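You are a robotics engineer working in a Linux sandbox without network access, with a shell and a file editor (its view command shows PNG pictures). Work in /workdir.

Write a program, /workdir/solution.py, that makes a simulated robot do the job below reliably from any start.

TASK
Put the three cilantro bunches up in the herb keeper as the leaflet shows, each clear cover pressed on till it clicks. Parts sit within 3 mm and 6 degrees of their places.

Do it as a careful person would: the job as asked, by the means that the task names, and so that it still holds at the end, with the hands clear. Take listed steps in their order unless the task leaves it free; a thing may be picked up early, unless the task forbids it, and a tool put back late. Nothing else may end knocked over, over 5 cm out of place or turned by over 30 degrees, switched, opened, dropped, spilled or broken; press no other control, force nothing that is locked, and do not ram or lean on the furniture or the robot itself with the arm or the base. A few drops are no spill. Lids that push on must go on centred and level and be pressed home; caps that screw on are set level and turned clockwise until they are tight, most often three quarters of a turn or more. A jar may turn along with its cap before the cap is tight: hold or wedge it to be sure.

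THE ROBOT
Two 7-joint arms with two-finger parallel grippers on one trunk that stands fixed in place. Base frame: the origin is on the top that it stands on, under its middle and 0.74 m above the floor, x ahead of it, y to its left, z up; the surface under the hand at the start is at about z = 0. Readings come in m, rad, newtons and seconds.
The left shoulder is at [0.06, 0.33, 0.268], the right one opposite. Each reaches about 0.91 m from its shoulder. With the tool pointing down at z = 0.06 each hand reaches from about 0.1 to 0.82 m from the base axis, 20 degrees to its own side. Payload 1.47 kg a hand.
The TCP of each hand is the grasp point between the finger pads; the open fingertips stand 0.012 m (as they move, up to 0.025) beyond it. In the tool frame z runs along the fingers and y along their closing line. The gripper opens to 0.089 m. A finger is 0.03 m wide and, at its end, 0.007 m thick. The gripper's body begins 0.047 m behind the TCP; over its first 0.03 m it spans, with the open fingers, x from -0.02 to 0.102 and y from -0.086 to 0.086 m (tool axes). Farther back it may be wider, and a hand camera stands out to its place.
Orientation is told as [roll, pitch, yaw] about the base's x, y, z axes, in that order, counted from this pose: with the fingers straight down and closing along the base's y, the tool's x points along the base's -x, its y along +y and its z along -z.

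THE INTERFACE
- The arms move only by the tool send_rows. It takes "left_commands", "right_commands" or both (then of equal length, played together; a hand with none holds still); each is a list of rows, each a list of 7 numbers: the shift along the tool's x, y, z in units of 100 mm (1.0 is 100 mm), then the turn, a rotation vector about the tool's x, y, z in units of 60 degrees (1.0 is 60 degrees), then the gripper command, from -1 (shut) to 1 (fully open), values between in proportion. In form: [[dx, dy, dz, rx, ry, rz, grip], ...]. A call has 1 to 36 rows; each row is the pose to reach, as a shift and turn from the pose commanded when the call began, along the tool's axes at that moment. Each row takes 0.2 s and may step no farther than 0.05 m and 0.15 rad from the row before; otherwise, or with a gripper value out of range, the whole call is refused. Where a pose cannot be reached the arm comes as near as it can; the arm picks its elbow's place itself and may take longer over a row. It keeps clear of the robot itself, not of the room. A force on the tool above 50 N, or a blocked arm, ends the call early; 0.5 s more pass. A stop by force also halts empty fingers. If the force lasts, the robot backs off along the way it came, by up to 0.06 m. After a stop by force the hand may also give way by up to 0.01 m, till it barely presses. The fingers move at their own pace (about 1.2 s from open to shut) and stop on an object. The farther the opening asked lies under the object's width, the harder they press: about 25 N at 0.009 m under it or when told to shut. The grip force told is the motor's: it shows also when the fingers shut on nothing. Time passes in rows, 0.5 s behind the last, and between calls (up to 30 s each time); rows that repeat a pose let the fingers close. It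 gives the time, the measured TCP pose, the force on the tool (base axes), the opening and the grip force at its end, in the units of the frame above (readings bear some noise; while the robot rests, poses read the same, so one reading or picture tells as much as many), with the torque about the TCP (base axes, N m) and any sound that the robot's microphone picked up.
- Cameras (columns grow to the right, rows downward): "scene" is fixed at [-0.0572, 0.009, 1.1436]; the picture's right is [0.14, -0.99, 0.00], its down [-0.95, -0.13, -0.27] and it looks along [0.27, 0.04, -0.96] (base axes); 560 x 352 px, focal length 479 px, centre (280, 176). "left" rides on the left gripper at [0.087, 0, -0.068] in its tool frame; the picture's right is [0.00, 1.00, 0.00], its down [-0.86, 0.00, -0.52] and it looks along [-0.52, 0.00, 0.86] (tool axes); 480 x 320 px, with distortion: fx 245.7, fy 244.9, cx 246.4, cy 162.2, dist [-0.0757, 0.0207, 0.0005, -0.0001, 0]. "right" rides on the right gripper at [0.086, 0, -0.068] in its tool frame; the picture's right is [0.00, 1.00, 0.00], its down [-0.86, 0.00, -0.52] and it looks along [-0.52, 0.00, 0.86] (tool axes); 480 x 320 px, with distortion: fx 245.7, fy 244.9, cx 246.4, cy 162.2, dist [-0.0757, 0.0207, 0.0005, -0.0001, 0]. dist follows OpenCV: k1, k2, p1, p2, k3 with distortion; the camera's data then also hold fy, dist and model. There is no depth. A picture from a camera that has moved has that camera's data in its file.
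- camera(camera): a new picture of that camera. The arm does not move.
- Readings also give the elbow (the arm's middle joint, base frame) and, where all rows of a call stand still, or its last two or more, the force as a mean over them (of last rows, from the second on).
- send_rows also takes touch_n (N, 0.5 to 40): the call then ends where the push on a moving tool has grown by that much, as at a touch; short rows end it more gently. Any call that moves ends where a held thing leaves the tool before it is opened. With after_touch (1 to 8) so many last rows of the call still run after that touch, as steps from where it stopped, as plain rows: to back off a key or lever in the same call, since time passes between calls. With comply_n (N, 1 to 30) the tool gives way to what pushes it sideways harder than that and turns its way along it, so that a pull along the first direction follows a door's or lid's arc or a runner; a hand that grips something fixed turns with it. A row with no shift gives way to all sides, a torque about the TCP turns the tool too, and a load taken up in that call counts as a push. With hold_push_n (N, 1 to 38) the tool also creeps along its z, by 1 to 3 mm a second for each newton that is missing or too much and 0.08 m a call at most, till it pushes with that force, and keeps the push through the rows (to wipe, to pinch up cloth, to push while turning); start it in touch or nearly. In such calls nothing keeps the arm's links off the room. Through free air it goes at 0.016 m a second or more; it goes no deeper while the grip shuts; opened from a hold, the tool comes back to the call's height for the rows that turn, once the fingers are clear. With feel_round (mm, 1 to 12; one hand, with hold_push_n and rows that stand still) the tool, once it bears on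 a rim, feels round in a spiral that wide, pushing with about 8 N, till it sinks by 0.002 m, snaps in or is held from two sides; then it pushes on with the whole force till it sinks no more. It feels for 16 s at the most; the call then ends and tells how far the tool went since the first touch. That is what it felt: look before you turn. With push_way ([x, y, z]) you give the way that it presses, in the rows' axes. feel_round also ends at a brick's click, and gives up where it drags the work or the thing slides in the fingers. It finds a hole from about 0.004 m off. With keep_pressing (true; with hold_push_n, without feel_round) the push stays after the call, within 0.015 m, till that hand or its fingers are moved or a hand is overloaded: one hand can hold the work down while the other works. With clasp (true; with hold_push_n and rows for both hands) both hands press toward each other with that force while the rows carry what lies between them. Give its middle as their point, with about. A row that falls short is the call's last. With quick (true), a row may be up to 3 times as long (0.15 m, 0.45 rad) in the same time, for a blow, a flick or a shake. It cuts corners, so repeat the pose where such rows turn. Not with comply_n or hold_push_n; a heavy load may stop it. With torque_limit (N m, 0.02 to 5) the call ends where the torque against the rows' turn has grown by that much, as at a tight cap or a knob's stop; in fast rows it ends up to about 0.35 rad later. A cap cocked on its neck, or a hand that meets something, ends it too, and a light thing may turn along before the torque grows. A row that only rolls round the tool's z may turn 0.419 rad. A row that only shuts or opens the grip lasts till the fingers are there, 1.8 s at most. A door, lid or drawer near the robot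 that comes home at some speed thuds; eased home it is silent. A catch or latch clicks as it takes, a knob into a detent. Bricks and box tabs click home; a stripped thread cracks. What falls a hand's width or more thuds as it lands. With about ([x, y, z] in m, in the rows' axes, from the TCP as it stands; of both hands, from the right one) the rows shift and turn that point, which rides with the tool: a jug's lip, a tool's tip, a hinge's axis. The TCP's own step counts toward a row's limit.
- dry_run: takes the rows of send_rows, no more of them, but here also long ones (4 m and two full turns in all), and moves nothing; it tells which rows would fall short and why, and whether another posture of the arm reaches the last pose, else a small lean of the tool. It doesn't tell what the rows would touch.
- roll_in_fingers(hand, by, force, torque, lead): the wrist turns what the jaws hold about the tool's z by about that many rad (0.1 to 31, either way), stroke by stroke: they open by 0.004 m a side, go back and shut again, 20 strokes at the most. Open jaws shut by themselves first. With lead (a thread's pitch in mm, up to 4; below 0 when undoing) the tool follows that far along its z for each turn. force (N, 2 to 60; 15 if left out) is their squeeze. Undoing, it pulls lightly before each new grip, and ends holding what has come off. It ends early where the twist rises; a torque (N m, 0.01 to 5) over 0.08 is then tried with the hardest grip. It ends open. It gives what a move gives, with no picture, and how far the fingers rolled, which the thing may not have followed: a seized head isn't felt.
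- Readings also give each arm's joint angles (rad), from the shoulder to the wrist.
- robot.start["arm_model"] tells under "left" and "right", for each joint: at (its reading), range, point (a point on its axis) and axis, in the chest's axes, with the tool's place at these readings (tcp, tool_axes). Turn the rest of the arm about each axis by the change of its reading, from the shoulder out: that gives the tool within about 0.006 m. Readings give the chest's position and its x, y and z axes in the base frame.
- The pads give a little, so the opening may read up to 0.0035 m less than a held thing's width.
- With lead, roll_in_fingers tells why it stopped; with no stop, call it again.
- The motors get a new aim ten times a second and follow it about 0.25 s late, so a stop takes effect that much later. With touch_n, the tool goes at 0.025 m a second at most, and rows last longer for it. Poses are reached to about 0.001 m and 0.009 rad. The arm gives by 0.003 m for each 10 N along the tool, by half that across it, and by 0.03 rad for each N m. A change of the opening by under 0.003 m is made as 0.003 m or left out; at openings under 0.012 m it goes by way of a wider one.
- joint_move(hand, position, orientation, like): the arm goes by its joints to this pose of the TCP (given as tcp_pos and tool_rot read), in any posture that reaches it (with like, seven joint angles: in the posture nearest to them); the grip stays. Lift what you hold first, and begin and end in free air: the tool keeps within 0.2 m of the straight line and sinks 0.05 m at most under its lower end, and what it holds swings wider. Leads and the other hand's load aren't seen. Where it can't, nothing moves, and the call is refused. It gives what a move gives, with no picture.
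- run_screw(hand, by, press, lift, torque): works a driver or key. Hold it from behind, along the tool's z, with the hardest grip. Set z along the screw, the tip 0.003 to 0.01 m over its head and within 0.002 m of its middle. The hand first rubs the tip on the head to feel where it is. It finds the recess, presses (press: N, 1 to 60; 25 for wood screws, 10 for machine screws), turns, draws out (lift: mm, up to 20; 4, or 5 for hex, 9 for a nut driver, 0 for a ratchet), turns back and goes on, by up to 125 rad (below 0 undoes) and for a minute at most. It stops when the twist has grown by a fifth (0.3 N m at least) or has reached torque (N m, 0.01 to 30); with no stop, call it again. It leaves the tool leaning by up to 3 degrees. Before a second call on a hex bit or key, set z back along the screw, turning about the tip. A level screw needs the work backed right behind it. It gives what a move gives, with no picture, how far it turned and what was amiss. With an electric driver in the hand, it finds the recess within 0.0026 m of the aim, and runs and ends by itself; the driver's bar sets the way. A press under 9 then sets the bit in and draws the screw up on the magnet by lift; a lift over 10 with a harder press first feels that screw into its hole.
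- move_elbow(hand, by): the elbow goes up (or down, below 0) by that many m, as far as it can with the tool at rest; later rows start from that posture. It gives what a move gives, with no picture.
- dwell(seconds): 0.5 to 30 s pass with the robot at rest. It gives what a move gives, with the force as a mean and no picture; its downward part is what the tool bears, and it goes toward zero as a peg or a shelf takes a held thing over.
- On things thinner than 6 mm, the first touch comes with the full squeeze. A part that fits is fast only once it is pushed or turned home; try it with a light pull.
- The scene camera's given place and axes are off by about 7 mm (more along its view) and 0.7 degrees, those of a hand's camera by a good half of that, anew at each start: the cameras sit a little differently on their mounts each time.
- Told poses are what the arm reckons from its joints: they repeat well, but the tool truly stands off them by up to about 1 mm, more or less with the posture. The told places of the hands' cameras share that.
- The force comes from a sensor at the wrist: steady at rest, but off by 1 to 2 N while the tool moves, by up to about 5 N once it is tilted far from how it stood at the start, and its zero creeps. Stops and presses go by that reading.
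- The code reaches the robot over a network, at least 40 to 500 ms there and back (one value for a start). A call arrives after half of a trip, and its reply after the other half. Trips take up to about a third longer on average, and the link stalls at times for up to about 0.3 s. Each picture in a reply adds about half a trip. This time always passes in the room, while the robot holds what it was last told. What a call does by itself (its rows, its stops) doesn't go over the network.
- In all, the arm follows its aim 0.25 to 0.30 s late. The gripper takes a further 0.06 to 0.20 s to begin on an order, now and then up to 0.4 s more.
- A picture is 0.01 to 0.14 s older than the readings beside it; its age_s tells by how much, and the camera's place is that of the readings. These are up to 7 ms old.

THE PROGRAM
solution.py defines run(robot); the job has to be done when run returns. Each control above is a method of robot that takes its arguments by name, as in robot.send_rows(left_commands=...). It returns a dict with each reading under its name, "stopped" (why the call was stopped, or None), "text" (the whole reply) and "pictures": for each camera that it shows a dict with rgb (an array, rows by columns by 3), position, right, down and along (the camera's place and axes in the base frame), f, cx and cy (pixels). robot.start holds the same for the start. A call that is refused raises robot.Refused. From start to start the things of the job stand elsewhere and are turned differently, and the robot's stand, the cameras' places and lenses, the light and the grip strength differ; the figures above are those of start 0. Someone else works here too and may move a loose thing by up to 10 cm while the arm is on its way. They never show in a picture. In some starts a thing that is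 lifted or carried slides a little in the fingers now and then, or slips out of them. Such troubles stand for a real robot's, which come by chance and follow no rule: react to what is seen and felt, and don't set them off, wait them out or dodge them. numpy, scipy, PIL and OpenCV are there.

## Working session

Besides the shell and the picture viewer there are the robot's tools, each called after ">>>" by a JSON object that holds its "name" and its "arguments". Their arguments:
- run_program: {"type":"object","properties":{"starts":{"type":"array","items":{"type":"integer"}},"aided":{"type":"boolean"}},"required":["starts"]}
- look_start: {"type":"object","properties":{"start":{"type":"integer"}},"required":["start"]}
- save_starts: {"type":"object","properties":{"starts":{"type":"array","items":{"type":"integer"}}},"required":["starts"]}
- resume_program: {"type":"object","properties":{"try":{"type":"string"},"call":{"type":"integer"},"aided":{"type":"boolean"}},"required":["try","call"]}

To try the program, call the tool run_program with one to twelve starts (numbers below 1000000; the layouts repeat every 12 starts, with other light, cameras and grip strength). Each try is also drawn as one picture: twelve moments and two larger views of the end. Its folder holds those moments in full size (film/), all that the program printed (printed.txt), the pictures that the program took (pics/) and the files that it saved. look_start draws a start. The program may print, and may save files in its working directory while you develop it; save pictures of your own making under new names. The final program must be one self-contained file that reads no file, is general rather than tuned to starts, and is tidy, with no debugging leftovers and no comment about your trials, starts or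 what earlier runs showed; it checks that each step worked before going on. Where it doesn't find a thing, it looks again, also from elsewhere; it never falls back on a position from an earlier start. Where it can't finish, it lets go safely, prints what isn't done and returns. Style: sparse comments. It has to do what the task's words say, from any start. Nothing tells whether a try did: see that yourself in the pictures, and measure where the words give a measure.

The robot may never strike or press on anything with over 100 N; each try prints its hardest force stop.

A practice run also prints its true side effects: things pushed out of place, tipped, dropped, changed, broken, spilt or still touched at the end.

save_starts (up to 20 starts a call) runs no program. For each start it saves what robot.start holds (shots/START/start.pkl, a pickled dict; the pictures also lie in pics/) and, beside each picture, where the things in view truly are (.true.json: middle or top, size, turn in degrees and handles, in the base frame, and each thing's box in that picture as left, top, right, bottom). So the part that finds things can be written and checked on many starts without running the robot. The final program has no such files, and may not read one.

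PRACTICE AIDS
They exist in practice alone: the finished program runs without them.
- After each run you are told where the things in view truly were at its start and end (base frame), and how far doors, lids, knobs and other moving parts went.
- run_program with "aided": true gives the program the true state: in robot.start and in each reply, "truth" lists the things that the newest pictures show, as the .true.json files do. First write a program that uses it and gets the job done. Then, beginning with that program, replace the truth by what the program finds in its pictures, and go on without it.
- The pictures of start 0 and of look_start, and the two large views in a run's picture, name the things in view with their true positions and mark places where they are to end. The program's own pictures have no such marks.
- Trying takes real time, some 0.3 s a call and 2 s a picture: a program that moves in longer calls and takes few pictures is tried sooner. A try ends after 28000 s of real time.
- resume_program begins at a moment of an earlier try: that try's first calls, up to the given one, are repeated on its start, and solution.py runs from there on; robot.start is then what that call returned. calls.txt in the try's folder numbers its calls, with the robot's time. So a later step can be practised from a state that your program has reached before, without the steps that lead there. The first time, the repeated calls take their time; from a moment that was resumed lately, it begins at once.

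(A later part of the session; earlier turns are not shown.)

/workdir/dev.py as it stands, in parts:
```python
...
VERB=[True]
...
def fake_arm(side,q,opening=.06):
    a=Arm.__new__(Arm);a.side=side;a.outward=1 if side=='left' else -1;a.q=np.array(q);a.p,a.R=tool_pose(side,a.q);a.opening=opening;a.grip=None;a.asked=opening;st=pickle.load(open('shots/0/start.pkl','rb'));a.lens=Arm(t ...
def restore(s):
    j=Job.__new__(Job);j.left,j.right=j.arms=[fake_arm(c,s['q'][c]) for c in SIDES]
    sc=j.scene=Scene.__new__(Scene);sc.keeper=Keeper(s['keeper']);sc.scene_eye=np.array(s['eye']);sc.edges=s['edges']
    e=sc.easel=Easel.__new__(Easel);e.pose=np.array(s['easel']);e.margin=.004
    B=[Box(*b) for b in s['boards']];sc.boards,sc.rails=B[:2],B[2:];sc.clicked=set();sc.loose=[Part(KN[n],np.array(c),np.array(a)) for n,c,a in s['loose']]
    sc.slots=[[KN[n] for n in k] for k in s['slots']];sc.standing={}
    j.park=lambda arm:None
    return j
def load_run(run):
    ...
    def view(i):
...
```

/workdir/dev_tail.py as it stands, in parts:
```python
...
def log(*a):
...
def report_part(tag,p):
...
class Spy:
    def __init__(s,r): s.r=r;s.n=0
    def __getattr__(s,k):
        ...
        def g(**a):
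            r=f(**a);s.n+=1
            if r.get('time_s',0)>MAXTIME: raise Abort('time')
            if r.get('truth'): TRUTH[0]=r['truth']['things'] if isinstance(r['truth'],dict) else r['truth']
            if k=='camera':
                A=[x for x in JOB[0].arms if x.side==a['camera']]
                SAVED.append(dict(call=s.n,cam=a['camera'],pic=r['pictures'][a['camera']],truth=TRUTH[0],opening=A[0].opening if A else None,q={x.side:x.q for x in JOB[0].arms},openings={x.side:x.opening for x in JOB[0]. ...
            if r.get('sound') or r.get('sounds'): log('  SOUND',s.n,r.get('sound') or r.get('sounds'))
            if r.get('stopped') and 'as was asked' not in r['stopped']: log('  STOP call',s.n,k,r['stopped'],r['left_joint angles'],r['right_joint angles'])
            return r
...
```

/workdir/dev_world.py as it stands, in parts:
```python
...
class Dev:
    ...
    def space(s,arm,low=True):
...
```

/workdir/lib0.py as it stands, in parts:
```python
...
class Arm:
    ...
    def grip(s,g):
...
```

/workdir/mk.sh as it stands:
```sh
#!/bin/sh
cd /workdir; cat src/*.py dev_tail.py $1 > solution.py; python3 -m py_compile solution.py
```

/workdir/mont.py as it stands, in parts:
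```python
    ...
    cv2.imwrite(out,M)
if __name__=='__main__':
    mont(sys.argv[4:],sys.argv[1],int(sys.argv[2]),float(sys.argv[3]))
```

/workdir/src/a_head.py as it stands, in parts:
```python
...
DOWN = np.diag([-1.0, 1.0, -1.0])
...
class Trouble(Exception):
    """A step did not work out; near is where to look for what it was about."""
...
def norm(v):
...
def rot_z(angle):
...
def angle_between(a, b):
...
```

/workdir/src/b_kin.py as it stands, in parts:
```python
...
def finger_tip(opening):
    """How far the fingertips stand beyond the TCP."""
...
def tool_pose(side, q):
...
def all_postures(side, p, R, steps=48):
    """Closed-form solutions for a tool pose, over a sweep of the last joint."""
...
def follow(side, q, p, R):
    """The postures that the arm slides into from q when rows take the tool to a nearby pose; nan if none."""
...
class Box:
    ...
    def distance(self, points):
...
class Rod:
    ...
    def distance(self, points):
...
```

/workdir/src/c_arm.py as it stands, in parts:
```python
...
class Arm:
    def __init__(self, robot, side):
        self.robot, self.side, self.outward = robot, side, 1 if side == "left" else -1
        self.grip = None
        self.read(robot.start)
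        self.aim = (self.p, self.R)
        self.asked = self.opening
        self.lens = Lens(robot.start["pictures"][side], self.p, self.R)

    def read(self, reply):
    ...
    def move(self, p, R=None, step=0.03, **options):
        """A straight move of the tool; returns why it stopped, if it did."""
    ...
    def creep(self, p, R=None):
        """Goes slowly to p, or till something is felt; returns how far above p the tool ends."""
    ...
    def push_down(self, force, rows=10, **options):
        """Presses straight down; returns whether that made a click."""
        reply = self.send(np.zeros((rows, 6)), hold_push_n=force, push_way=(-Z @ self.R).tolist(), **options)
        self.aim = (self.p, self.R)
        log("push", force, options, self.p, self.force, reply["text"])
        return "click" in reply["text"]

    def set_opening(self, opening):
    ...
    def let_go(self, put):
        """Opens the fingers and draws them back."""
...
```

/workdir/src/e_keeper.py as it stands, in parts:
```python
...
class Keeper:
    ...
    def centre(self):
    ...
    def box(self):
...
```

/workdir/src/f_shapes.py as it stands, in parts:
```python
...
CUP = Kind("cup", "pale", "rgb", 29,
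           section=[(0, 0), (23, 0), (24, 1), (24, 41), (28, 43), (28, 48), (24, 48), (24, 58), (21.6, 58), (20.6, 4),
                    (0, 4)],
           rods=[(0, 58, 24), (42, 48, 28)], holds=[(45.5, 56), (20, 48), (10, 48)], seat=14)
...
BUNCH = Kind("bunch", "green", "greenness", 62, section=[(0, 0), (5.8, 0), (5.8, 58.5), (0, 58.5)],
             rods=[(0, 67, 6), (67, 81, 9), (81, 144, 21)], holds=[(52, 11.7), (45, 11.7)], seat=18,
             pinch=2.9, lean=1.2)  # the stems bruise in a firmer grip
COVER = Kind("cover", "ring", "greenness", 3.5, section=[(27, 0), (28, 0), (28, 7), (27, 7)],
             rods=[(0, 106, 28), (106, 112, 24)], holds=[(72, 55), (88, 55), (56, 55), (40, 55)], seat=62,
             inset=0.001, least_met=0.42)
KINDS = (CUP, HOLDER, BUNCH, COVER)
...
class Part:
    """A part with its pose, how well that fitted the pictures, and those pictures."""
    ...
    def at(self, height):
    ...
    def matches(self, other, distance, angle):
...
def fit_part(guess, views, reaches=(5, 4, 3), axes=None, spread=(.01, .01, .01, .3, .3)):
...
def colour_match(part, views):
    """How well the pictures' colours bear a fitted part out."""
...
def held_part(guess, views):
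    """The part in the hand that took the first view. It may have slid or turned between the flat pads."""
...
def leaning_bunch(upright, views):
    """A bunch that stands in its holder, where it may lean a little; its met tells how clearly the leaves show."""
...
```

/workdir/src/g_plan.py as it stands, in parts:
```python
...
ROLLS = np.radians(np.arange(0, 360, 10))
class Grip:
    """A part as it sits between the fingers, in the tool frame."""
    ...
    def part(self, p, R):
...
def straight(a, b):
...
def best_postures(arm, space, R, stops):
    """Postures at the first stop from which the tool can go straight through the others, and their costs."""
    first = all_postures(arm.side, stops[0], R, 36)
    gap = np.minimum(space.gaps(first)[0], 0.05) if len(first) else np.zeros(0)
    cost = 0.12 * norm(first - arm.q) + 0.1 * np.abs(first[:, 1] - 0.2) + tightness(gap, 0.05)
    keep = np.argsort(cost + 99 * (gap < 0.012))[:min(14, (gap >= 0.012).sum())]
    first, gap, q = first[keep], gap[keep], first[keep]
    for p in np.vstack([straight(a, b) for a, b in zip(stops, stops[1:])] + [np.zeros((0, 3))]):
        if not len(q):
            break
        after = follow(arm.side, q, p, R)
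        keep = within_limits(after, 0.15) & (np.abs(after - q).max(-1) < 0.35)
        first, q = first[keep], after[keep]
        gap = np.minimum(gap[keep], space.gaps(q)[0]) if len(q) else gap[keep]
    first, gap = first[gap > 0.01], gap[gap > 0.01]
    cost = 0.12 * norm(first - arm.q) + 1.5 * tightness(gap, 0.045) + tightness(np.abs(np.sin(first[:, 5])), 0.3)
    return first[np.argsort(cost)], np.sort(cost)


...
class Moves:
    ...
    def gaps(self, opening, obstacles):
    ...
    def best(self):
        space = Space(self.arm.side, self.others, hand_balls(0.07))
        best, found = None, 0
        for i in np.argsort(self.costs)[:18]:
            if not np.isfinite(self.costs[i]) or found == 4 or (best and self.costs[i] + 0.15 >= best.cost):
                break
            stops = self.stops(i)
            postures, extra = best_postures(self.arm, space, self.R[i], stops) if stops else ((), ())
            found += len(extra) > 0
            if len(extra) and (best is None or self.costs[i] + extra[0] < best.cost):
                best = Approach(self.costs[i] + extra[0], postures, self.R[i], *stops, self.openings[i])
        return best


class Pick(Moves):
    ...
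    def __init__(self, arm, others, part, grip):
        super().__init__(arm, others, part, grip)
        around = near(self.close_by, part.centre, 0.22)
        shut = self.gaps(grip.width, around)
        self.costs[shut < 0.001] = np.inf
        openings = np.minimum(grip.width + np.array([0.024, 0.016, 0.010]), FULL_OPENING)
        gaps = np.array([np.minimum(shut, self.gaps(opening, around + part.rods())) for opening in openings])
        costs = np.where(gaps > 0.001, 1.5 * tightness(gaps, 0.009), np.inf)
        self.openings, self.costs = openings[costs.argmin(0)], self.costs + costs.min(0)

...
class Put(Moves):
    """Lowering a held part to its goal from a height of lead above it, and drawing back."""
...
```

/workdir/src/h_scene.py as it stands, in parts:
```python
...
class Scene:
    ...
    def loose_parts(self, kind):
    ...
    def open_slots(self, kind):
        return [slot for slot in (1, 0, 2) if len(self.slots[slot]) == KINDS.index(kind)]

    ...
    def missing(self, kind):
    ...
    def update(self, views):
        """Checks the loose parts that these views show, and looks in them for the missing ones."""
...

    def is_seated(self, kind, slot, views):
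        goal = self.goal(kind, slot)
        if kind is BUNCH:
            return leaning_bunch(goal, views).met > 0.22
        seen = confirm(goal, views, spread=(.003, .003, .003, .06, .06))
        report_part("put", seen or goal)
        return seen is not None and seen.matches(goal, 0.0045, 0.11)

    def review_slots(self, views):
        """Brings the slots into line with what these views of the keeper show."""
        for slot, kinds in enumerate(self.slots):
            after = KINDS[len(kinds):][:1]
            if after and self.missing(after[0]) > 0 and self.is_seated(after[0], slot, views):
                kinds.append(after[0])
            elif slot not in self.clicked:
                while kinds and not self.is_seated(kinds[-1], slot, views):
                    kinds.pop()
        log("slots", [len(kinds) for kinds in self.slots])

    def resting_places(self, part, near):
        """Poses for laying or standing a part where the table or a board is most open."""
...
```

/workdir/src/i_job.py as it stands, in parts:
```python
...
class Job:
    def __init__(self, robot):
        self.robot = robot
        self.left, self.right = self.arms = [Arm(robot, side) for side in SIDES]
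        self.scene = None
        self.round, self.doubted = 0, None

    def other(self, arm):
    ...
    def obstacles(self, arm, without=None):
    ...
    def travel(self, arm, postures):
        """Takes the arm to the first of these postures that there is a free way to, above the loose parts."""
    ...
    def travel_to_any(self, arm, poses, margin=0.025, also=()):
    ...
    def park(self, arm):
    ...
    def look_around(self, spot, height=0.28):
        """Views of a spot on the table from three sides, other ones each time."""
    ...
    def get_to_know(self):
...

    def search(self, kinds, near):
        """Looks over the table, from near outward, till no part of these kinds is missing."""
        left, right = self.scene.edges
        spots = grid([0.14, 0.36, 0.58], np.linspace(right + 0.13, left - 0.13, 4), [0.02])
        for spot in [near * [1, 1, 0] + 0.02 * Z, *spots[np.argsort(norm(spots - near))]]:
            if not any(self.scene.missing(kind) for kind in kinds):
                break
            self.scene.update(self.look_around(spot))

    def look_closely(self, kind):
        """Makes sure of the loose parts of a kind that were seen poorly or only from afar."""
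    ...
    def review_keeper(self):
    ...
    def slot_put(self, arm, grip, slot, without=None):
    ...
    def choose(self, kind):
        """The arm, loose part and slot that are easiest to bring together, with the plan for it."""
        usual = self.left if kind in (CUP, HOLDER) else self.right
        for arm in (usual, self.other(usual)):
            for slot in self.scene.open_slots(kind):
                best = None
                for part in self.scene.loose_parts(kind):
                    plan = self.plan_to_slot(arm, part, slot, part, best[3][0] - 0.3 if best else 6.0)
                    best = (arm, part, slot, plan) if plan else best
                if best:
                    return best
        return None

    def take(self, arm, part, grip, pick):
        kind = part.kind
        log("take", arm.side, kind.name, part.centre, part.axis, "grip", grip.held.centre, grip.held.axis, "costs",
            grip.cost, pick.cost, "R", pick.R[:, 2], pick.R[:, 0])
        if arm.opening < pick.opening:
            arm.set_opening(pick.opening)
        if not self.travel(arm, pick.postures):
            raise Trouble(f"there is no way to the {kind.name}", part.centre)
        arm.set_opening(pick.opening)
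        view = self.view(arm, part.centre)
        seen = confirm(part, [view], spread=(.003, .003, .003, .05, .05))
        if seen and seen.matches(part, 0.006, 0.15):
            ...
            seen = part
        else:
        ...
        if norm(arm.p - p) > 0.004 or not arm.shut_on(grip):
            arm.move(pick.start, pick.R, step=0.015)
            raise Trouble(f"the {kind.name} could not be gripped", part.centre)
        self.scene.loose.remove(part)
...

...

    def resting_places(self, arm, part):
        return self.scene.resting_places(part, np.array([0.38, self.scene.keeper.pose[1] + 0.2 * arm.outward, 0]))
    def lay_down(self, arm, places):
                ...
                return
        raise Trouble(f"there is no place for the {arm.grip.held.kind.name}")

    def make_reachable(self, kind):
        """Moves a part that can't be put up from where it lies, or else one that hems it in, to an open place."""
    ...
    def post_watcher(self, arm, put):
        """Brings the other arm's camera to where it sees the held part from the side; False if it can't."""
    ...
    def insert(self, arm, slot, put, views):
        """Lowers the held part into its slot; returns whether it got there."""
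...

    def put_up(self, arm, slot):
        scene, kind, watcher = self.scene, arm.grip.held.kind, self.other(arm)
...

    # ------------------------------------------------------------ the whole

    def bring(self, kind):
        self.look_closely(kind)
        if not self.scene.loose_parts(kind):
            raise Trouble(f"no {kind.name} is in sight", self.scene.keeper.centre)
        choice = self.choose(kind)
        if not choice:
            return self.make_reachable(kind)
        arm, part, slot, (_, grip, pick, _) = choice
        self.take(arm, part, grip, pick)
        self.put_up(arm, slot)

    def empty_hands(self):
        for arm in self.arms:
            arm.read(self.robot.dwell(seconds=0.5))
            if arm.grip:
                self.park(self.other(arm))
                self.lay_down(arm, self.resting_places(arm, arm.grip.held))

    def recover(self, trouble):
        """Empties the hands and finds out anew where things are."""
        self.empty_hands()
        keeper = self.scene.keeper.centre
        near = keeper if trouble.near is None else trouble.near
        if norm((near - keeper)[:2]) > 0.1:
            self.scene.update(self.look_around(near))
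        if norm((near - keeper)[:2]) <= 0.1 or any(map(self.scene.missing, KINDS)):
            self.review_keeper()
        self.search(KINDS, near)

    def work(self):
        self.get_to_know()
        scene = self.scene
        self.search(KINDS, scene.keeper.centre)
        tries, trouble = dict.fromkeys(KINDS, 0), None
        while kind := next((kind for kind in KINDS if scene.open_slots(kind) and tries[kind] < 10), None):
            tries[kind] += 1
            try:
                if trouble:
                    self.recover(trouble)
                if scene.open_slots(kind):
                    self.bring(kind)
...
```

```bash
cd /workdir; grep -h "^push" runs/015_start*/log.txt | cut -c1-330 | head -12; grep -h "heard\|SOUND" runs/015_start*/log.txt | grep -o "heard[^|]*" | sort | uniq -c; sed -n 395,446p runs/015_start1/log.txt | grep -v "^travel\|^push" | cut -c1-200
```

```text
push 12 {} [0.3466, -0.0772, 0.16] [-3.3, -1.2, 11.5] hardest press of base, trunk or arm so far: 68 N|stops so far: 5
push 20 {} [0.3478, -0.0766, 0.1586] [-3.5, -2.2, 19.3] heard: snap|hardest press of base, trunk or arm so far: 68 N|stops so far: 5
push 32 {} [0.3492, -0.0756, 0.1406] [-4.2, -0.9, 24.5] hardest press of base, trunk or arm so far: 68 N|stops so far: 5
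push 8 {'feel_round': 4} [0.3477, 0.0059, 0.155] [-0.8, 0.9, 2.4] the right tool went since the first touch: [0.0, 0.0011, -0.0072]|hardest press of base, trunk or arm so far: 68 N|stops so far: 5|stopped in row 3 (right hand): it sank and bears again, or is held from two sides; the commanded pose is now the measured one
push 8 {'feel_round': 4} [0.3489, 0.0047, 0.1589] [-1.5, 1.0, 8.1] the right tool went since the first touch: [0.0008, -0.0001, -0.0003]|hardest press of base, trunk or arm so far: 68 N|stops so far: 5
push 8 {'feel_round': 4} [0.3476, 0.0043, 0.1582] [-1.4, 1.5, 6.6] the right tool went since the first touch: [-0.0002, -0.0016, 0.0003]|hardest press of base, trunk or arm so far: 68 N|stops so far: 5
push 8 {'feel_round': 4} [0.3476, 0.0058, 0.1577] [-1.5, 0.8, 7.6] the right tool went since the first touch: [-0.0001, 0.0004, -0.0005]|hardest press of base, trunk or arm so far: 68 N|stops so far: 5
push 8 {'feel_round': 4} [0.3462, 0.0039, 0.1583] [-1.1, 1.5, 6.7] the right tool went since the first touch: [-0.0009, -0.0017, 0.0002]|hardest press of base, trunk or arm so far: 68 N|stops so far: 5
push 8 {'feel_round': 4} [0.2973, 0.0583, 0.0626] [6.8, 5.2, 9.5] the left tool went since the first touch: [-0.0033, -0.0027, -0.0027]
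push 12 {} [0.3114, -0.0243, 0.159] [-0.1, -0.6, 11.2] 
push 20 {} [0.3115, -0.0236, 0.1574] [-1.3, -2.9, 21.1] heard: snap
push 32 {} [0.3113, -0.0233, 0.1468] [-0.3, -3.7, 25.7] 
      5 heard: snap
  pic 85 call 364
  pic 86 call 365
held fits 0.3243 0.0901 [18.1, -10.3, 7.2] 0.0
hold [0.0, 0.0, 0.0] 0.0
   TRUE held bunch [0.35, -0.16, 0.198] tilt 1 est-true [-0.8, 0.4, 1.3] 0.2
base from here [0.8, -0.1, -4.3, 0.8] 0.6059
down [-0.3389, 0.0899, -0.1385] [-0.4, 0.0, 0.5]
  pic 87 call 370
  pic 88 call 371
lean [-0.1144, 0.0419, 0.9926] 0.7954 0.0754
  pic 89 call 374
  pic 90 call 376
  pic 91 call 378
confirm cover [0.4223, -0.2363, 0.0372] [-0.2774, -0.9607, 0.0098] 3 met 0.7146 0.745
confirm cover [0.4492, -0.216, 0.0283] [0.0153, 0.9996, 0.0233] 3 met 0.5932 0.6535
loose co(443,-554,37|89|0.70) co(422,-236,37|89|0.71) co(449,-216,28|89|0.59) cpu 210
  snap 12
take right cover [0.4427, -0.5545, 0.0371] [0.1138, 0.9932, 0.0261] grip [0.0422, 0.0, 0.0829] [-0.5, 0.0, -0.866] costs 0.6919 0.8673 R [-0.0971, -0.8471, -0.5225] [-0.0595, -0.5191, 0.8527]
  pic 92 call 383
confirm cover [0.4427, -0.5548, 0.0359] [0.1059, 0.9931, 0.0509] 1 met 0.5984 0.3302
   TRUE before cover [0.448, -0.503, 0.037] tilt 89 est-true [0.6, 0.5, 0.9] 88.3
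at part [-0.0912, 0.286, 0.5626] [-0.7, 0.1, 0.6]
shut 0.0549 22.9 [-1.0, 0.2, 0.8]
lifted 0.0549 22.6 [-0.8, -0.5, 0.2]
put 1 0.5338 [0.25, 0.433, -0.866] [-0.433, -0.75, -0.5]
watcher [-0.703, 0.572, 0.4226] 0.23 across 0.9876 sight 0.0449 behind 0.0451
  pic 93 call 392
  pic 94 call 393
held fits 0.4341 0.4339 [-0.0035, -0.0015, 0.0014] 0.3426
hold [0.9, -1.1, 0.4] 0.7749
   TRUE held cover [0.351, -0.073, 0.262] tilt 2 est-true [0.5, -2.0, 1.3] 0.7
base from here [0.0177, 0.2376, -0.9465, 0.4338] 0.6144
lean [-0.0034, -0.0597, 0.9982] 0.6753 0.0676
   TRUE leaning bunch [0.349, -0.077, 0.09] tilt 4 est-true [0.7, 0.6, -0.1] 3.4
down [0.4, 0.4, 2.9] [-0.7, 0.1, 1.4]
  pic 95 call 403
  pic 96 call 404
confirm cover [0.3512, -0.074, 0.0667] [-0.0647, -0.0297, 0.9975] 2 met 0.3267 0.2047
   TRUE put cover [0.351, -0.074, 0.118] tilt 0 est-true [-1.2, -0.2, 0.0] 0.0
TROUBLE the cover is not seen in its place [0.3498, -0.0742, 0.0655]
```

```bash
cd /workdir; sed -n 446,812p runs/015_start1/log.txt | grep -v "^travel\|^identify\|^confirm\|^  pic\|^loose\|^refused" | cut -c1-200 | head -70
```

```text
base from here [0.2, 0.3, 2.4, 0.1] 0.7503
   TRUE put cover [0.351, -0.074, 0.118] tilt 0 est-true [-1.1, 84.8, 0.0] 0.0
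lean [-0.0933, 0.0784, 0.9925] 0.7166 0.0477
   TRUE put cover [0.351, -0.074, 0.118] tilt 0 est-true [-1.2, -0.2, 0.0] 0.0
lean [0.0079, 0.0417, 0.9991] 0.0651 -0.0017
   TRUE put stem holder [0.351, -0.073, 0.064] tilt 0 est-true [-1.2, -1.2, 0.0] 0.0
   TRUE put cup [0.351, -0.074, 0.043] tilt 0 est-true [-1.2, -0.2, 0.0] 0.0
   TRUE put cover [0.351, -0.074, 0.118] tilt 0 est-true [-1.3, -85.2, 0.0] 0.0
lean [-0.1145, 0.0417, 0.9925] 0.785 0.0751
slots [3, 0, 3]
  snap 13
take right cover [0.449, -0.2161, 0.0288] [0.0402, 0.9988, -0.0277] grip [-0.0561, 0.0, 0.049] [0.8192, 0.0, -0.5736] costs 1.095 0.5887 R [-0.024, -0.5956, -0.8029] [0.0323, 0.8023, -0.5961]
   TRUE before cover [0.45, -0.164, 0.028] tilt 90 est-true [0.5, 0.7, -0.6] 91.0
at part [0.12, 0.4018, -0.1592] [-0.7, 0.4, 0.6]
shut 0.056 25.6 [-1.1, 0.3, 1.1]
lifted 0.056 25.8 [-0.7, 0.1, 0.0]
put 0 0.84 [0.2802, 0.7698, -0.5736] [0.1962, 0.539, 0.8192]
watcher [-0.8313, 0.3611, 0.4226] 0.23 across 0.9982 sight 0.0344 behind 0.1353
held fits 0.3919 0.3919 [0.0, 0.0, 0.0] 0.1988
hold [0.3724, -0.2229, 0.3705] 0.8111
   TRUE held cover [0.35, 0.01, 0.262] tilt 1 est-true [0.1, 0.3, 1.6] 0.7
base from here [-0.0046, -0.2111, -0.4896, -0.148] 0.6847
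lean [-0.0933, 0.0783, 0.9926] 0.4535 0.0414
   TRUE leaning bunch [0.348, 0.013, 0.09] tilt 7 est-true [-1.5, 0.7, -0.3] 7.0
down [0.0, 0.3, 23.5] [-0.3, 0.3, 1.5]
  STOP call 535 send_rows stopped in row 3 (right hand): it sank and bears again, or is held from two sides; the commanded pose is now the measured one
push 8 {'feel_round': 4} [0.3477, 0.0059, 0.155] [-0.8, 0.9, 2.4] the right tool went since the first touch: [0.0, 0.0011, -0.0072]|hardest press of base, trunk or arm so far: 68 N|stops so far: 5|sto
down again [0.9, 2.0, 15.5] [-0.7, 0.3, 2.6]
put 0 0.4122 [0.2771, 0.7622, -0.5851] [0.2005, 0.5497, 0.811]
watcher [-0.8313, 0.3611, 0.4226] 0.23 across 0.9982 sight 0.034 behind 0.1351
held fits 0.4028 0.406 [0.0066, 0.0059, -0.0087] 0.1985
hold [0.1924, 0.5354, -0.4193] 0.174
   TRUE held cover [0.35, 0.011, 0.261] tilt 0 est-true [-0.2, 0.2, 1.7] 0.4
base from here [0.1161, 0.1222, 0.5727, -0.5114] 0.6915
lean [-0.028, 0.0086, 0.9996] 0.4453 0.0599
   TRUE leaning bunch [0.35, 0.009, 0.09] tilt 2 est-true [-1.1, 2.1, -0.0] 1.7
down [0.1, -0.3, 20.1] [-0.6, 0.3, 0.1]
push 8 {'feel_round': 4} [0.3489, 0.0047, 0.1589] [-1.5, 1.0, 8.1] the right tool went since the first touch: [0.0008, -0.0001, -0.0003]|hardest press of base, trunk or arm so far: 68 N|stops so far: 
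down again [0.8, 0.4, 18.8] [-0.8, 0.4, 2.1]
put 0 0.3524 [0.2759, 0.7608, -0.5874] [0.2021, 0.5516, 0.8093]
watcher [-0.8313, 0.3611, 0.4226] 0.23 across 0.9978 sight 0.0343 behind 0.135
held fits 0.3956 0.3956 [0.0, 0.0, 0.0] 0.2033
hold [0.1438, -0.0456, 0.0093] 0.3319
   TRUE held cover [0.35, 0.011, 0.262] tilt 0 est-true [0.2, -0.6, 1.4] 0.3
base from here [-0.0028, 0.0758, -0.7496, -0.2431] 0.6954
lean [-0.0001, 0.0, 1.0] 0.5761 0.0396
   TRUE leaning bunch [0.352, 0.011, 0.09] tilt 0 est-true [-2.1, -0.2, -0.0] 0.0
down [-0.0, 0.6, 18.7] [-0.8, 0.7, 0.8]
push 8 {'feel_round': 4} [0.3476, 0.0043, 0.1582] [-1.4, 1.5, 6.6] the right tool went since the first touch: [-0.0002, -0.0016, 0.0003]|hardest press of base, trunk or arm so far: 68 N|stops so far: 
down again [0.8, -0.3, 18.4] [-0.9, 0.9, 2.5]
put 0 0.3858 [0.2765, 0.7574, -0.5915] [0.2013, 0.5562, 0.8063]
watcher [-0.8313, 0.3611, 0.4226] 0.23 across 0.9982 sight 0.0341 behind 0.1352
held fits 0.3984 0.3974 [0.0159, 0.0109, -0.0103] 0.1993
hold [-0.0888, 0.0941, 0.0995] 0.0913
   TRUE held cover [0.35, 0.011, 0.262] tilt 0 est-true [-0.1, 0.0, 1.5] 0.2
base from here [0.0536, 0.0286, -0.3368, -0.3963] 0.6987
lean [-0.0, 0.0, 1.0] 0.5715 0.0339
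   TRUE leaning bunch [0.351, 0.011, 0.09] tilt 0 est-true [-1.1, -0.2, -0.0] 0.0
down [0.3, 0.6, 19.1] [-0.7, 0.3, 2.1]
push 8 {'feel_round': 4} [0.3476, 0.0058, 0.1577] [-1.5, 0.8, 7.6] the right tool went since the first touch: [-0.0001, 0.0004, -0.0005]|hardest press of base, trunk or arm so far: 68 N|stops so far: 
down again [0.2, 1.4, 18.2] [-0.9, 0.5, 2.8]
put 0 0.36 [0.2756, 0.7577, -0.5916] [0.2026, 0.5558, 0.8062]
watcher [-0.8313, 0.3611, 0.4226] 0.23 across 0.9983 sight 0.0341 behind 0.1351
held fits 0.3969 0.3969 [0.0, 0.0, 0.0] 0.2002
hold [0.0374, -0.5276, 0.7162] 0.0407
   TRUE held cover [0.35, 0.011, 0.262] tilt 0 est-true [-0.1, -0.7, 1.4] 0.2
base from here [0.0448, -0.0409, -0.1383, -0.3941] 0.7138
lean [0.0, -0.0, 1.0] 0.6099 0.0078
   TRUE leaning bunch [0.351, 0.011, 0.09] tilt 0 est-true [-1.1, -0.2, -0.0] 0.0
down [-0.1, 0.6, 19.6] [-0.6, 0.4, 2.2]
```

```bash
cd /workdir; python3 - <<'E'
import re
def sub(f,a,b,n=1):
    s=open(f).read();assert a in s,(f,a);open(f,'w').write(s.replace(a,b,n))
f='src/c_arm.py'
sub(f,'''        self.grip = None
        self.read(robot.start)''','''        self.grip, self.snags = None, []
        self.read(robot.start)''')
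sub(f,'''return "click" in reply["text"]''','''return "snap" in reply["text"] or "click" in reply["text"]''')
f='src/g_plan.py'
sub(f,"[:min(14, (gap >= 0.012).sum())]","[:min(24, (gap >= 0.012).sum())]")
sub(f,'''        for i in np.argsort(self.costs)[:18]:
''','''        for i in np.argsort(self.costs):
''')
sub(f,'''            stops = self.stops(i)
            postures, extra = best_postures(self.arm, space, self.R[i], stops) if stops else ((), ())
''','''            reachable = all_postures(self.arm.side, self.p[i], self.R[i], 24)
            stops = len(reachable) and space.gaps(reachable)[0].max() > 0.008 and self.stops(i)
            postures, extra = best_postures(self.arm, space, self.R[i], stops) if stops else ((), ())
''')
sub(f,'''        around = near(self.close_by, part.centre, 0.22)
        shut =''','''        for p, R in arm.snags:
            self.costs[(norm(self.p - p) < 0.015) & ((self.R * R).sum((1, 2)) > 2.9)] = np.inf
        around = near(self.close_by, part.centre, 0.22)
        shut =''')
f='src/h_scene.py'
sub(f,"for slot in (1, 0, 2) if len(self.slots[slot])","for slot in range(3) if len(self.slots[slot])")
s=open(f).read()
a=s.index("    def is_seated");b=s.index("    def resting_places")
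s=s[:a]+'''    def is_seated(self, kind, slot, views):
        goal = self.goal(kind, slot)
        if kind is BUNCH:
            return leaning_bunch(goal, views).met > 0.22
        seen = fit_part(goal, views, (3,), spread=(.003, .003, .003, .06, .06))
        report_part("put", seen)
        log("seated", kind.name, seen.met, colour_match(seen, views), seen.centre - goal.centre, seen.axis)
        return seen.matches(goal, 0.005, 0.12) and (seen.met > 0.38 if kind is CUP else colour_match(seen, views) > 0.25)

    def review_slots(self, views):
        """Brings the uncovered slots into line with what these views of the keeper show."""
        for slot, kinds in enumerate(self.slots):
            after = KINDS[len(kinds):3][:1]
            if after and self.missing(after[0]) > 0 and self.is_seated(after[0], slot, views):
                kinds.append(after[0])
            elif kinds and kinds[-1] is not COVER and not self.is_seated(kinds[-1], slot, views):
                kinds.pop()
        log("slots", [len(kinds) for kinds in self.slots])

'''+s[b:]
open(f,'w').write(s)

f='src/i_job.py'
sub(f,"        self.round, self.doubted = 0, None","        self.round, self.doubted, self.sweeps = 0, None, 0")
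sub(f,'''    def search(self, kinds, near):
        """Looks over the table, from near outward, till no part of these kinds is missing."""''','''    def search(self, near):
        """Looks over the table, from near outward, till no part is missing."""''')
sub(f,'''            if not any(self.scene.missing(kind) for kind in kinds):
                break
            self.scene.update(self.look_around(spot))
''','''            if self.sweeps == 2 or not any(map(self.scene.missing, KINDS)):
                return
            self.scene.update(self.look_around(spot))
        self.sweeps += 1
''')
sub(f,"            for slot in self.scene.open_slots(kind):\n                best = None","            for slot in self.scene.open_slots(kind)[::-arm.outward]:\n                best = None")
sub(f,'''            arm.move(pick.start, pick.R, step=0.015)
            raise''','''            arm.snags.append((p, R))
            arm.move(pick.start, pick.R, step=0.015)
            raise''')
s=open(f).read()
a=s.index("    def put_up(self");b=s.index("    # ------------------------------------------------------------ the whole")
s=s[:a]+'''    def put_up(self, arm, slot, put):
        scene, kind, watcher = self.scene, arm.grip.held.kind, self.other(arm)
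        for attempt in range(5):
            self.park(watcher)
            if attempt or not self.travel(arm, put.postures):
                put = self.slot_put(arm, arm.grip, slot).best()
                if not put or not self.travel(arm, put.postures):
                    raise Trouble(f"there is no way to the keeper with the {kind.name}")
            log("put", slot, put.cost, put.R[:, 2], put.R[:, 0])
            lookers = [arm, watcher] if self.post_watcher(arm, put) else [arm]
            guess = arm.grip.part(arm.p, arm.R)
            views = [self.view(looker, guess.centre) for looker in lookers]
            seen = held_part(guess, views) or guess
            arm.grip = Grip(Part(kind, (seen.centre - arm.p) @ arm.R, seen.axis @ arm.R), arm.grip.width)
            log("hold", (seen.centre - guess.centre) * 1000, np.degrees(angle_between(seen.axis, guess.axis)))
            report_part("held", seen)
            if not seen.matches(guess, 0.006, 0.1):
                continue
            if self.insert(arm, slot, put, views):
                break
            arm.move(np.r_[arm.p[:2], put.start[2]], step=0.01)
        else:
            raise Trouble(f"the {kind.name} does not go into its place")
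        if kind is COVER and (arm.push_down(13) or arm.push_down(20)):
            scene.clicked.add(slot)
        scene.slots[slot].append(kind)
        arm.let_go(put)
        goal = scene.goal(kind, slot)
        if kind is COVER:
            if slot not in scene.clicked:
                self.press_cover(arm, slot)
        elif not scene.is_seated(kind, slot, [self.view(looker, goal.centre) for looker in lookers]):
            raise Trouble(f"the {kind.name} is not seen in its place", goal.centre)

    def press_cover(self, arm, slot):
        """Presses a cover home with the shut fingertips on its top."""
        self.park(self.other(arm))
        top = self.scene.goal(COVER, slot).at(COVER.high) + finger_tip(0.0) * Z
        if not self.travel_to_any(arm, [(top + 0.06 * Z, R @ DOWN) for R in rot_z(ROLLS[::3])]):
            raise Trouble("there is no way to the cover's top")
        arm.set_opening(0.0)
        arm.move(top + 0.025 * Z, step=0.01)
        felt = arm.creep(top - 0.008 * Z) > 0.003
        log("cover top", felt, (arm.p - top) * 1000)
        if felt and any(arm.push_down(force) for force in (13, 22, 34)):
            self.scene.clicked.add(slot)
        arm.move(top + 0.06 * Z, step=0.015)
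        if not felt:
            self.scene.slots[slot].pop()
            raise Trouble("the cover is not in its place", top)

'''+s[b:]
a=s.index("    def bring(self")
s=s[:a]+'''    def bring(self, kind):
        self.look_closely(kind)
        if not self.scene.loose_parts(kind):
            raise Trouble(f"no {kind.name} is in sight")
        choice = self.choose(kind)
        if not choice:
            return self.make_reachable(kind)
        arm, part, slot, (_, grip, pick, put) = choice
        self.take(arm, part, grip, pick)
        self.put_up(arm, slot, put)

    def empty_hands(self):
        for arm in self.arms:
            arm.read(self.robot.dwell(seconds=0.5))
            if arm.grip:
                self.park(self.other(arm))
                self.lay_down(arm, self.resting_places(arm, arm.grip.held))

    def recover(self, trouble):
        """Empties the hands and finds out anew where things are."""
        self.empty_hands()
        keeper = self.scene.keeper.centre
        near = keeper if trouble.near is None else trouble.near
        at_keeper = self.scene.keeper.box().distance(near * [1, 1, 0]) < 0.01
        if not at_keeper:
            self.scene.update(self.look_around(near))
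        if at_keeper or any(map(self.scene.missing, KINDS)):
            self.review_keeper()
        self.search(near)

    def work(self):
        self.get_to_know()
        scene = self.scene
        self.search(scene.keeper.centre)
        tries, trouble = dict.fromkeys(KINDS, 0), None
        while kind := next((kind for kind in KINDS if scene.open_slots(kind) and tries[kind] < 10), None):
            try:
                if trouble:
                    self.recover(trouble)
                    trouble = None
                else:
                    tries[kind] += 1
                    self.bring(kind)
            except Trouble as error:
                log("TROUBLE", error, error.near)
                tries[kind] += trouble is not None
                trouble = error

    def finish(self):
        """Leaves the hands empty and clear; returns what is not done."""
        try:
            self.empty_hands()
            for arm in self.arms:
                self.park(arm)
        except Trouble as trouble:
            print("The hands could not be cleared:", trouble)
        slots = self.scene.slots
        return ([f"place {slot + 1} has no {KINDS[len(kinds)].name}" for slot, kinds in enumerate(slots) if COVER not in kinds]
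                + [f"cover {slot + 1} did not click" for slot, kinds in enumerate(slots)
                   if COVER in kinds and slot not in self.scene.clicked])


def run(robot):
    job = Job(robot)
    try:
        job.work()
    except Trouble as trouble:
        print("Stopped:", trouble)
    undone = job.finish()
    print("Not done: " + "; ".join(undone) if undone else "Done: all three covers clicked.")
'''
open(f,'w').write(s)
f='dev_tail.py'
sub(f,"            if r.get('sound') or r.get('sounds'): log('  SOUND',s.n,r.get('sound') or r.get('sounds'))\n",
"""            for l in r.get('text','').split('\\n'):
                if l.startswith('heard') or (l.startswith('hardest') and l!=s.hard): log('  NOTE call',s.n,l)
                if l.startswith('hardest'): s.hard=l
""")
sub(f,"s.r=r;s.n=0","s.r=r;s.n=0;s.hard=''")
f='dev.py'
sub(f,"a.grip=None;a.asked=opening;","a.grip=None;a.snags=[];a.asked=opening;a.reply={'time_s':0};")
sub(f,"    j.park=lambda arm:None\n","""    j.round,j.doubted,j.sweeps=0,None,0
    for a in j.arms:
        def jl(q,a=a): a.q=q;a.p,a.R=tool_pose(a.side,q);return True
        def so(o,a=a): a.opening=a.asked=o
        a.joint_line=jl;a.set_opening=so
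""")
E
cat > sim.py <<'E'
exec(open('dev.py').read())
def slide(arm,p,R=None):
    R=arm.R if R is None else R
    for x in straight(arm.p,p):
        arm.q=follow(arm.side,arm.q,x,R);assert np.isfinite(arm.q).all()
    arm.p,arm.R=tool_pose(arm.side,arm.q)
def fake(j):
    def take(arm,part,grip,pick):
        arm.set_opening(pick.opening)
        if not j.travel(arm,pick.postures): raise Trouble('no way to pick')
        slide(arm,pick.p);arm.grip=grip;arm.set_opening(grip.width);j.scene.loose.remove(part);slide(arm,pick.end)
        print('  take',arm.side,part.kind.name,part.centre.round(2),'grip %.2f pick %.2f'%(grip.cost,pick.cost),grip.held.axis.round(2),end=' ')
    def put_up(arm,slot,put):
        j.park(j.other(arm))
        if not j.travel(arm,put.postures): raise Trouble('no way to put')
        w=j.post_watcher(arm,put);slide(arm,put.p);j.scene.slots[slot].append(arm.grip.held.kind);arm.grip=None;arm.set_opening(put.opening);slide(arm,put.end)
        print('slot',slot,'put %.2f'%put.cost,put.R[:,2].round(2),'' if w else 'NO WATCHER',end=' ')
    def lay_down(arm,places):
        for place in places:
            put=Put(arm,j.obstacles(arm),place,arm.grip,.11).best()
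            if put and j.travel(arm,put.postures):
                slide(arm,put.p);arm.grip=None;arm.set_opening(put.opening);slide(arm,put.end);j.scene.loose.append(place);print('LAY',place.centre.round(2),place.axis.round(1),end=' ');return
        raise Trouble('no place')
    j.take,j.put_up,j.lay_down,j.look_closely=take,put_up,lay_down,lambda k:None
    return j
def play(snap):
    j=fake(restore(snap));VERB[0]=False
    for kind in KINDS:
        for _ in range(6):
            if not j.scene.open_slots(kind): break
            t=time.time()
            try: j.bring(kind)
            except Trouble as e: print('TROUBLE',e);return j
            print('%.0fs'%(time.time()-t),flush=True)
    return j
if __name__=='__main__':
    for run in sys.argv[1:]:
        print(run);play(load_run(run)[0]['snaps'][0])
E
(python3 sim.py 015_start2 > o1.txt 2>&1 &) ; python3 sim.py 015_start7; cat o1.txt
```

```text
015_start7
  take left cup [0.26 0.23 0.04] grip 0.00 pick 0.40 [ 0.  0. -1.] slot 2 put 0.30 [ 0.  0. -1.]  6s
  take left cup [0.41 0.25 0.04] grip 0.00 pick 0.17 [ 0.  0. -1.] slot 1 put 0.08 [ 0.  0. -1.]  5s
  take left cup [0.19 0.32 0.03] grip 0.43 pick 1.15 [-0.71  0.   -0.71] slot 0 put 0.60 [-0.54 -0.45 -0.71]  19s
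  take left stem holder [0.33 0.15 0.03] grip 0.05 pick 0.17 [-0.26  0.   -0.97] slot 2 put 0.74 [-0.2  -0.17 -0.97]  1s
  take left stem holder [0.33 0.28 0.03] grip 0.05 pick 0.20 [-0.26  0.   -0.97] slot 1 put 0.61 [-0.2  -0.17 -0.97]  1s
  take left stem holder [0.34 0.4  0.02] grip 2.55 pick 0.53 [-0.97  0.    0.26] LAY [0.32 0.19 0.03] [1. 0. 0.] 2s
  take left stem holder [0.32 0.19 0.03] grip 0.85 pick 0.52 [-0.82  0.   -0.57] slot 0 put 1.21 [ 0.28 -0.77 -0.57]  2s
  take right bunch [ 0.28 -0.35  0.03] grip 0.21 pick 0.81 [-0.97  0.   -0.26] slot 0 put 1.58 [-0.62  0.74 -0.26]  13s
  take right bunch [ 0.29 -0.28  0.03] grip 0.21 pick 0.79 [-0.97  0.   -0.26] slot 1 put 1.33 [-0.84  0.48 -0.26]  2s
  take right bunch [ 0.27 -0.43  0.03] grip 0.65 pick 0.70 [-0.91  0.   -0.42] slot 2 put 1.53 [-0.58  0.69 -0.42]  3s
  take right cover [ 0.45 -0.38  0.01] grip 0.50 pick 0.30 [ 0.  0. -1.] slot 0 put 0.51 [ 0.  0. -1.]  7s
  take right cover [ 0.43 -0.47  0.01] grip 0.50 pick 0.18 [ 0.  0. -1.] slot 1 put 0.20 [ 0.  0. -1.]  8s
  take right cover [ 0.53 -0.24  0.03] grip 1.40 pick 0.36 [-0.97  0.   -0.26] slot 2 put 0.70 [-0.74  0.62 -0.26]  1s
015_start2
  take left cup [0.23 0.19 0.04] grip 0.00 pick 0.55 [ 0.  0. -1.] slot 2 put 0.26 [ 0.  0. -1.]  2s
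  take left cup [0.21 0.27 0.04] grip 0.05 pick 0.62 [-0.26  0.   -0.97] slot 1 put 0.27 [-0.04 -0.25 -0.97]  3s
  take left cup [0.42 0.39 0.03] grip 1.50 pick 0.52 [-0.97  0.   -0.26] LAY [0.3  0.2  0.04] [0. 1. 0.] 13s
  take left cup [0.3  0.2  0.04] grip 0.85 pick 0.29 [-0.82  0.   -0.57] slot 0 put 1.14 [-0.14 -0.81 -0.57]  4s
  take left stem holder [0.29 0.31 0.03] grip 0.05 pick 0.20 [-0.26  0.   -0.97] slot 2 put 0.79 [-0.13 -0.22 -0.97]  4s
  take left stem holder [0.3  0.39 0.03] grip 0.05 pick 0.27 [-0.26  0.   -0.97] slot 1 put 0.64 [-0.13 -0.22 -0.97]  3s
  take left stem holder [0.21 0.42 0.02] grip 0.19 pick 1.18 [-0.5   0.   -0.87] slot 0 put 0.76 [-0.25 -0.43 -0.87]  2s
  take right bunch [ 0.23 -0.41  0.03] grip 0.65 pick 0.43 [-0.91  0.   -0.42] slot 0 put 1.52 [-0.58  0.69 -0.42]  10s
  take right bunch [ 0.23 -0.26  0.03] grip 0.46 pick 0.70 [ 0.97  0.   -0.26] slot 1 put 1.89 [-0.84  0.48 -0.26]  10s
  take right bunch [ 0.23 -0.33  0.03] grip 0.46 pick 1.41 [ 0.97  0.   -0.26] slot 2 put 1.37 [-0.84  0.48 -0.26]  5s
```

```bash
cd /workdir; cat o1.txt | tail -4; ./mk.sh
```

```text
  take right bunch [ 0.23 -0.33  0.03] grip 0.46 pick 1.41 [ 0.97  0.   -0.26] slot 2 put 1.37 [-0.84  0.48 -0.26]  5s
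  take right cover [ 0.37 -0.4   0.04] grip 1.10 pick 0.69 [ 0.82  0.   -0.57] slot 0 put 1.82 [ 0.81 -0.14 -0.57]  20s
  take right cover [ 0.48 -0.32  0.04] grip 1.15 pick 0.74 [-0.82  0.   -0.57] slot 1 put 0.93 [-0.81  0.14 -0.57]  4s
  take right cover [ 0.38 -0.16  0.03] grip 1.10 pick 0.83 [-0.91  0.   -0.42] slot 2 put 0.50 [-0.89  0.16 -0.42]  2s
```

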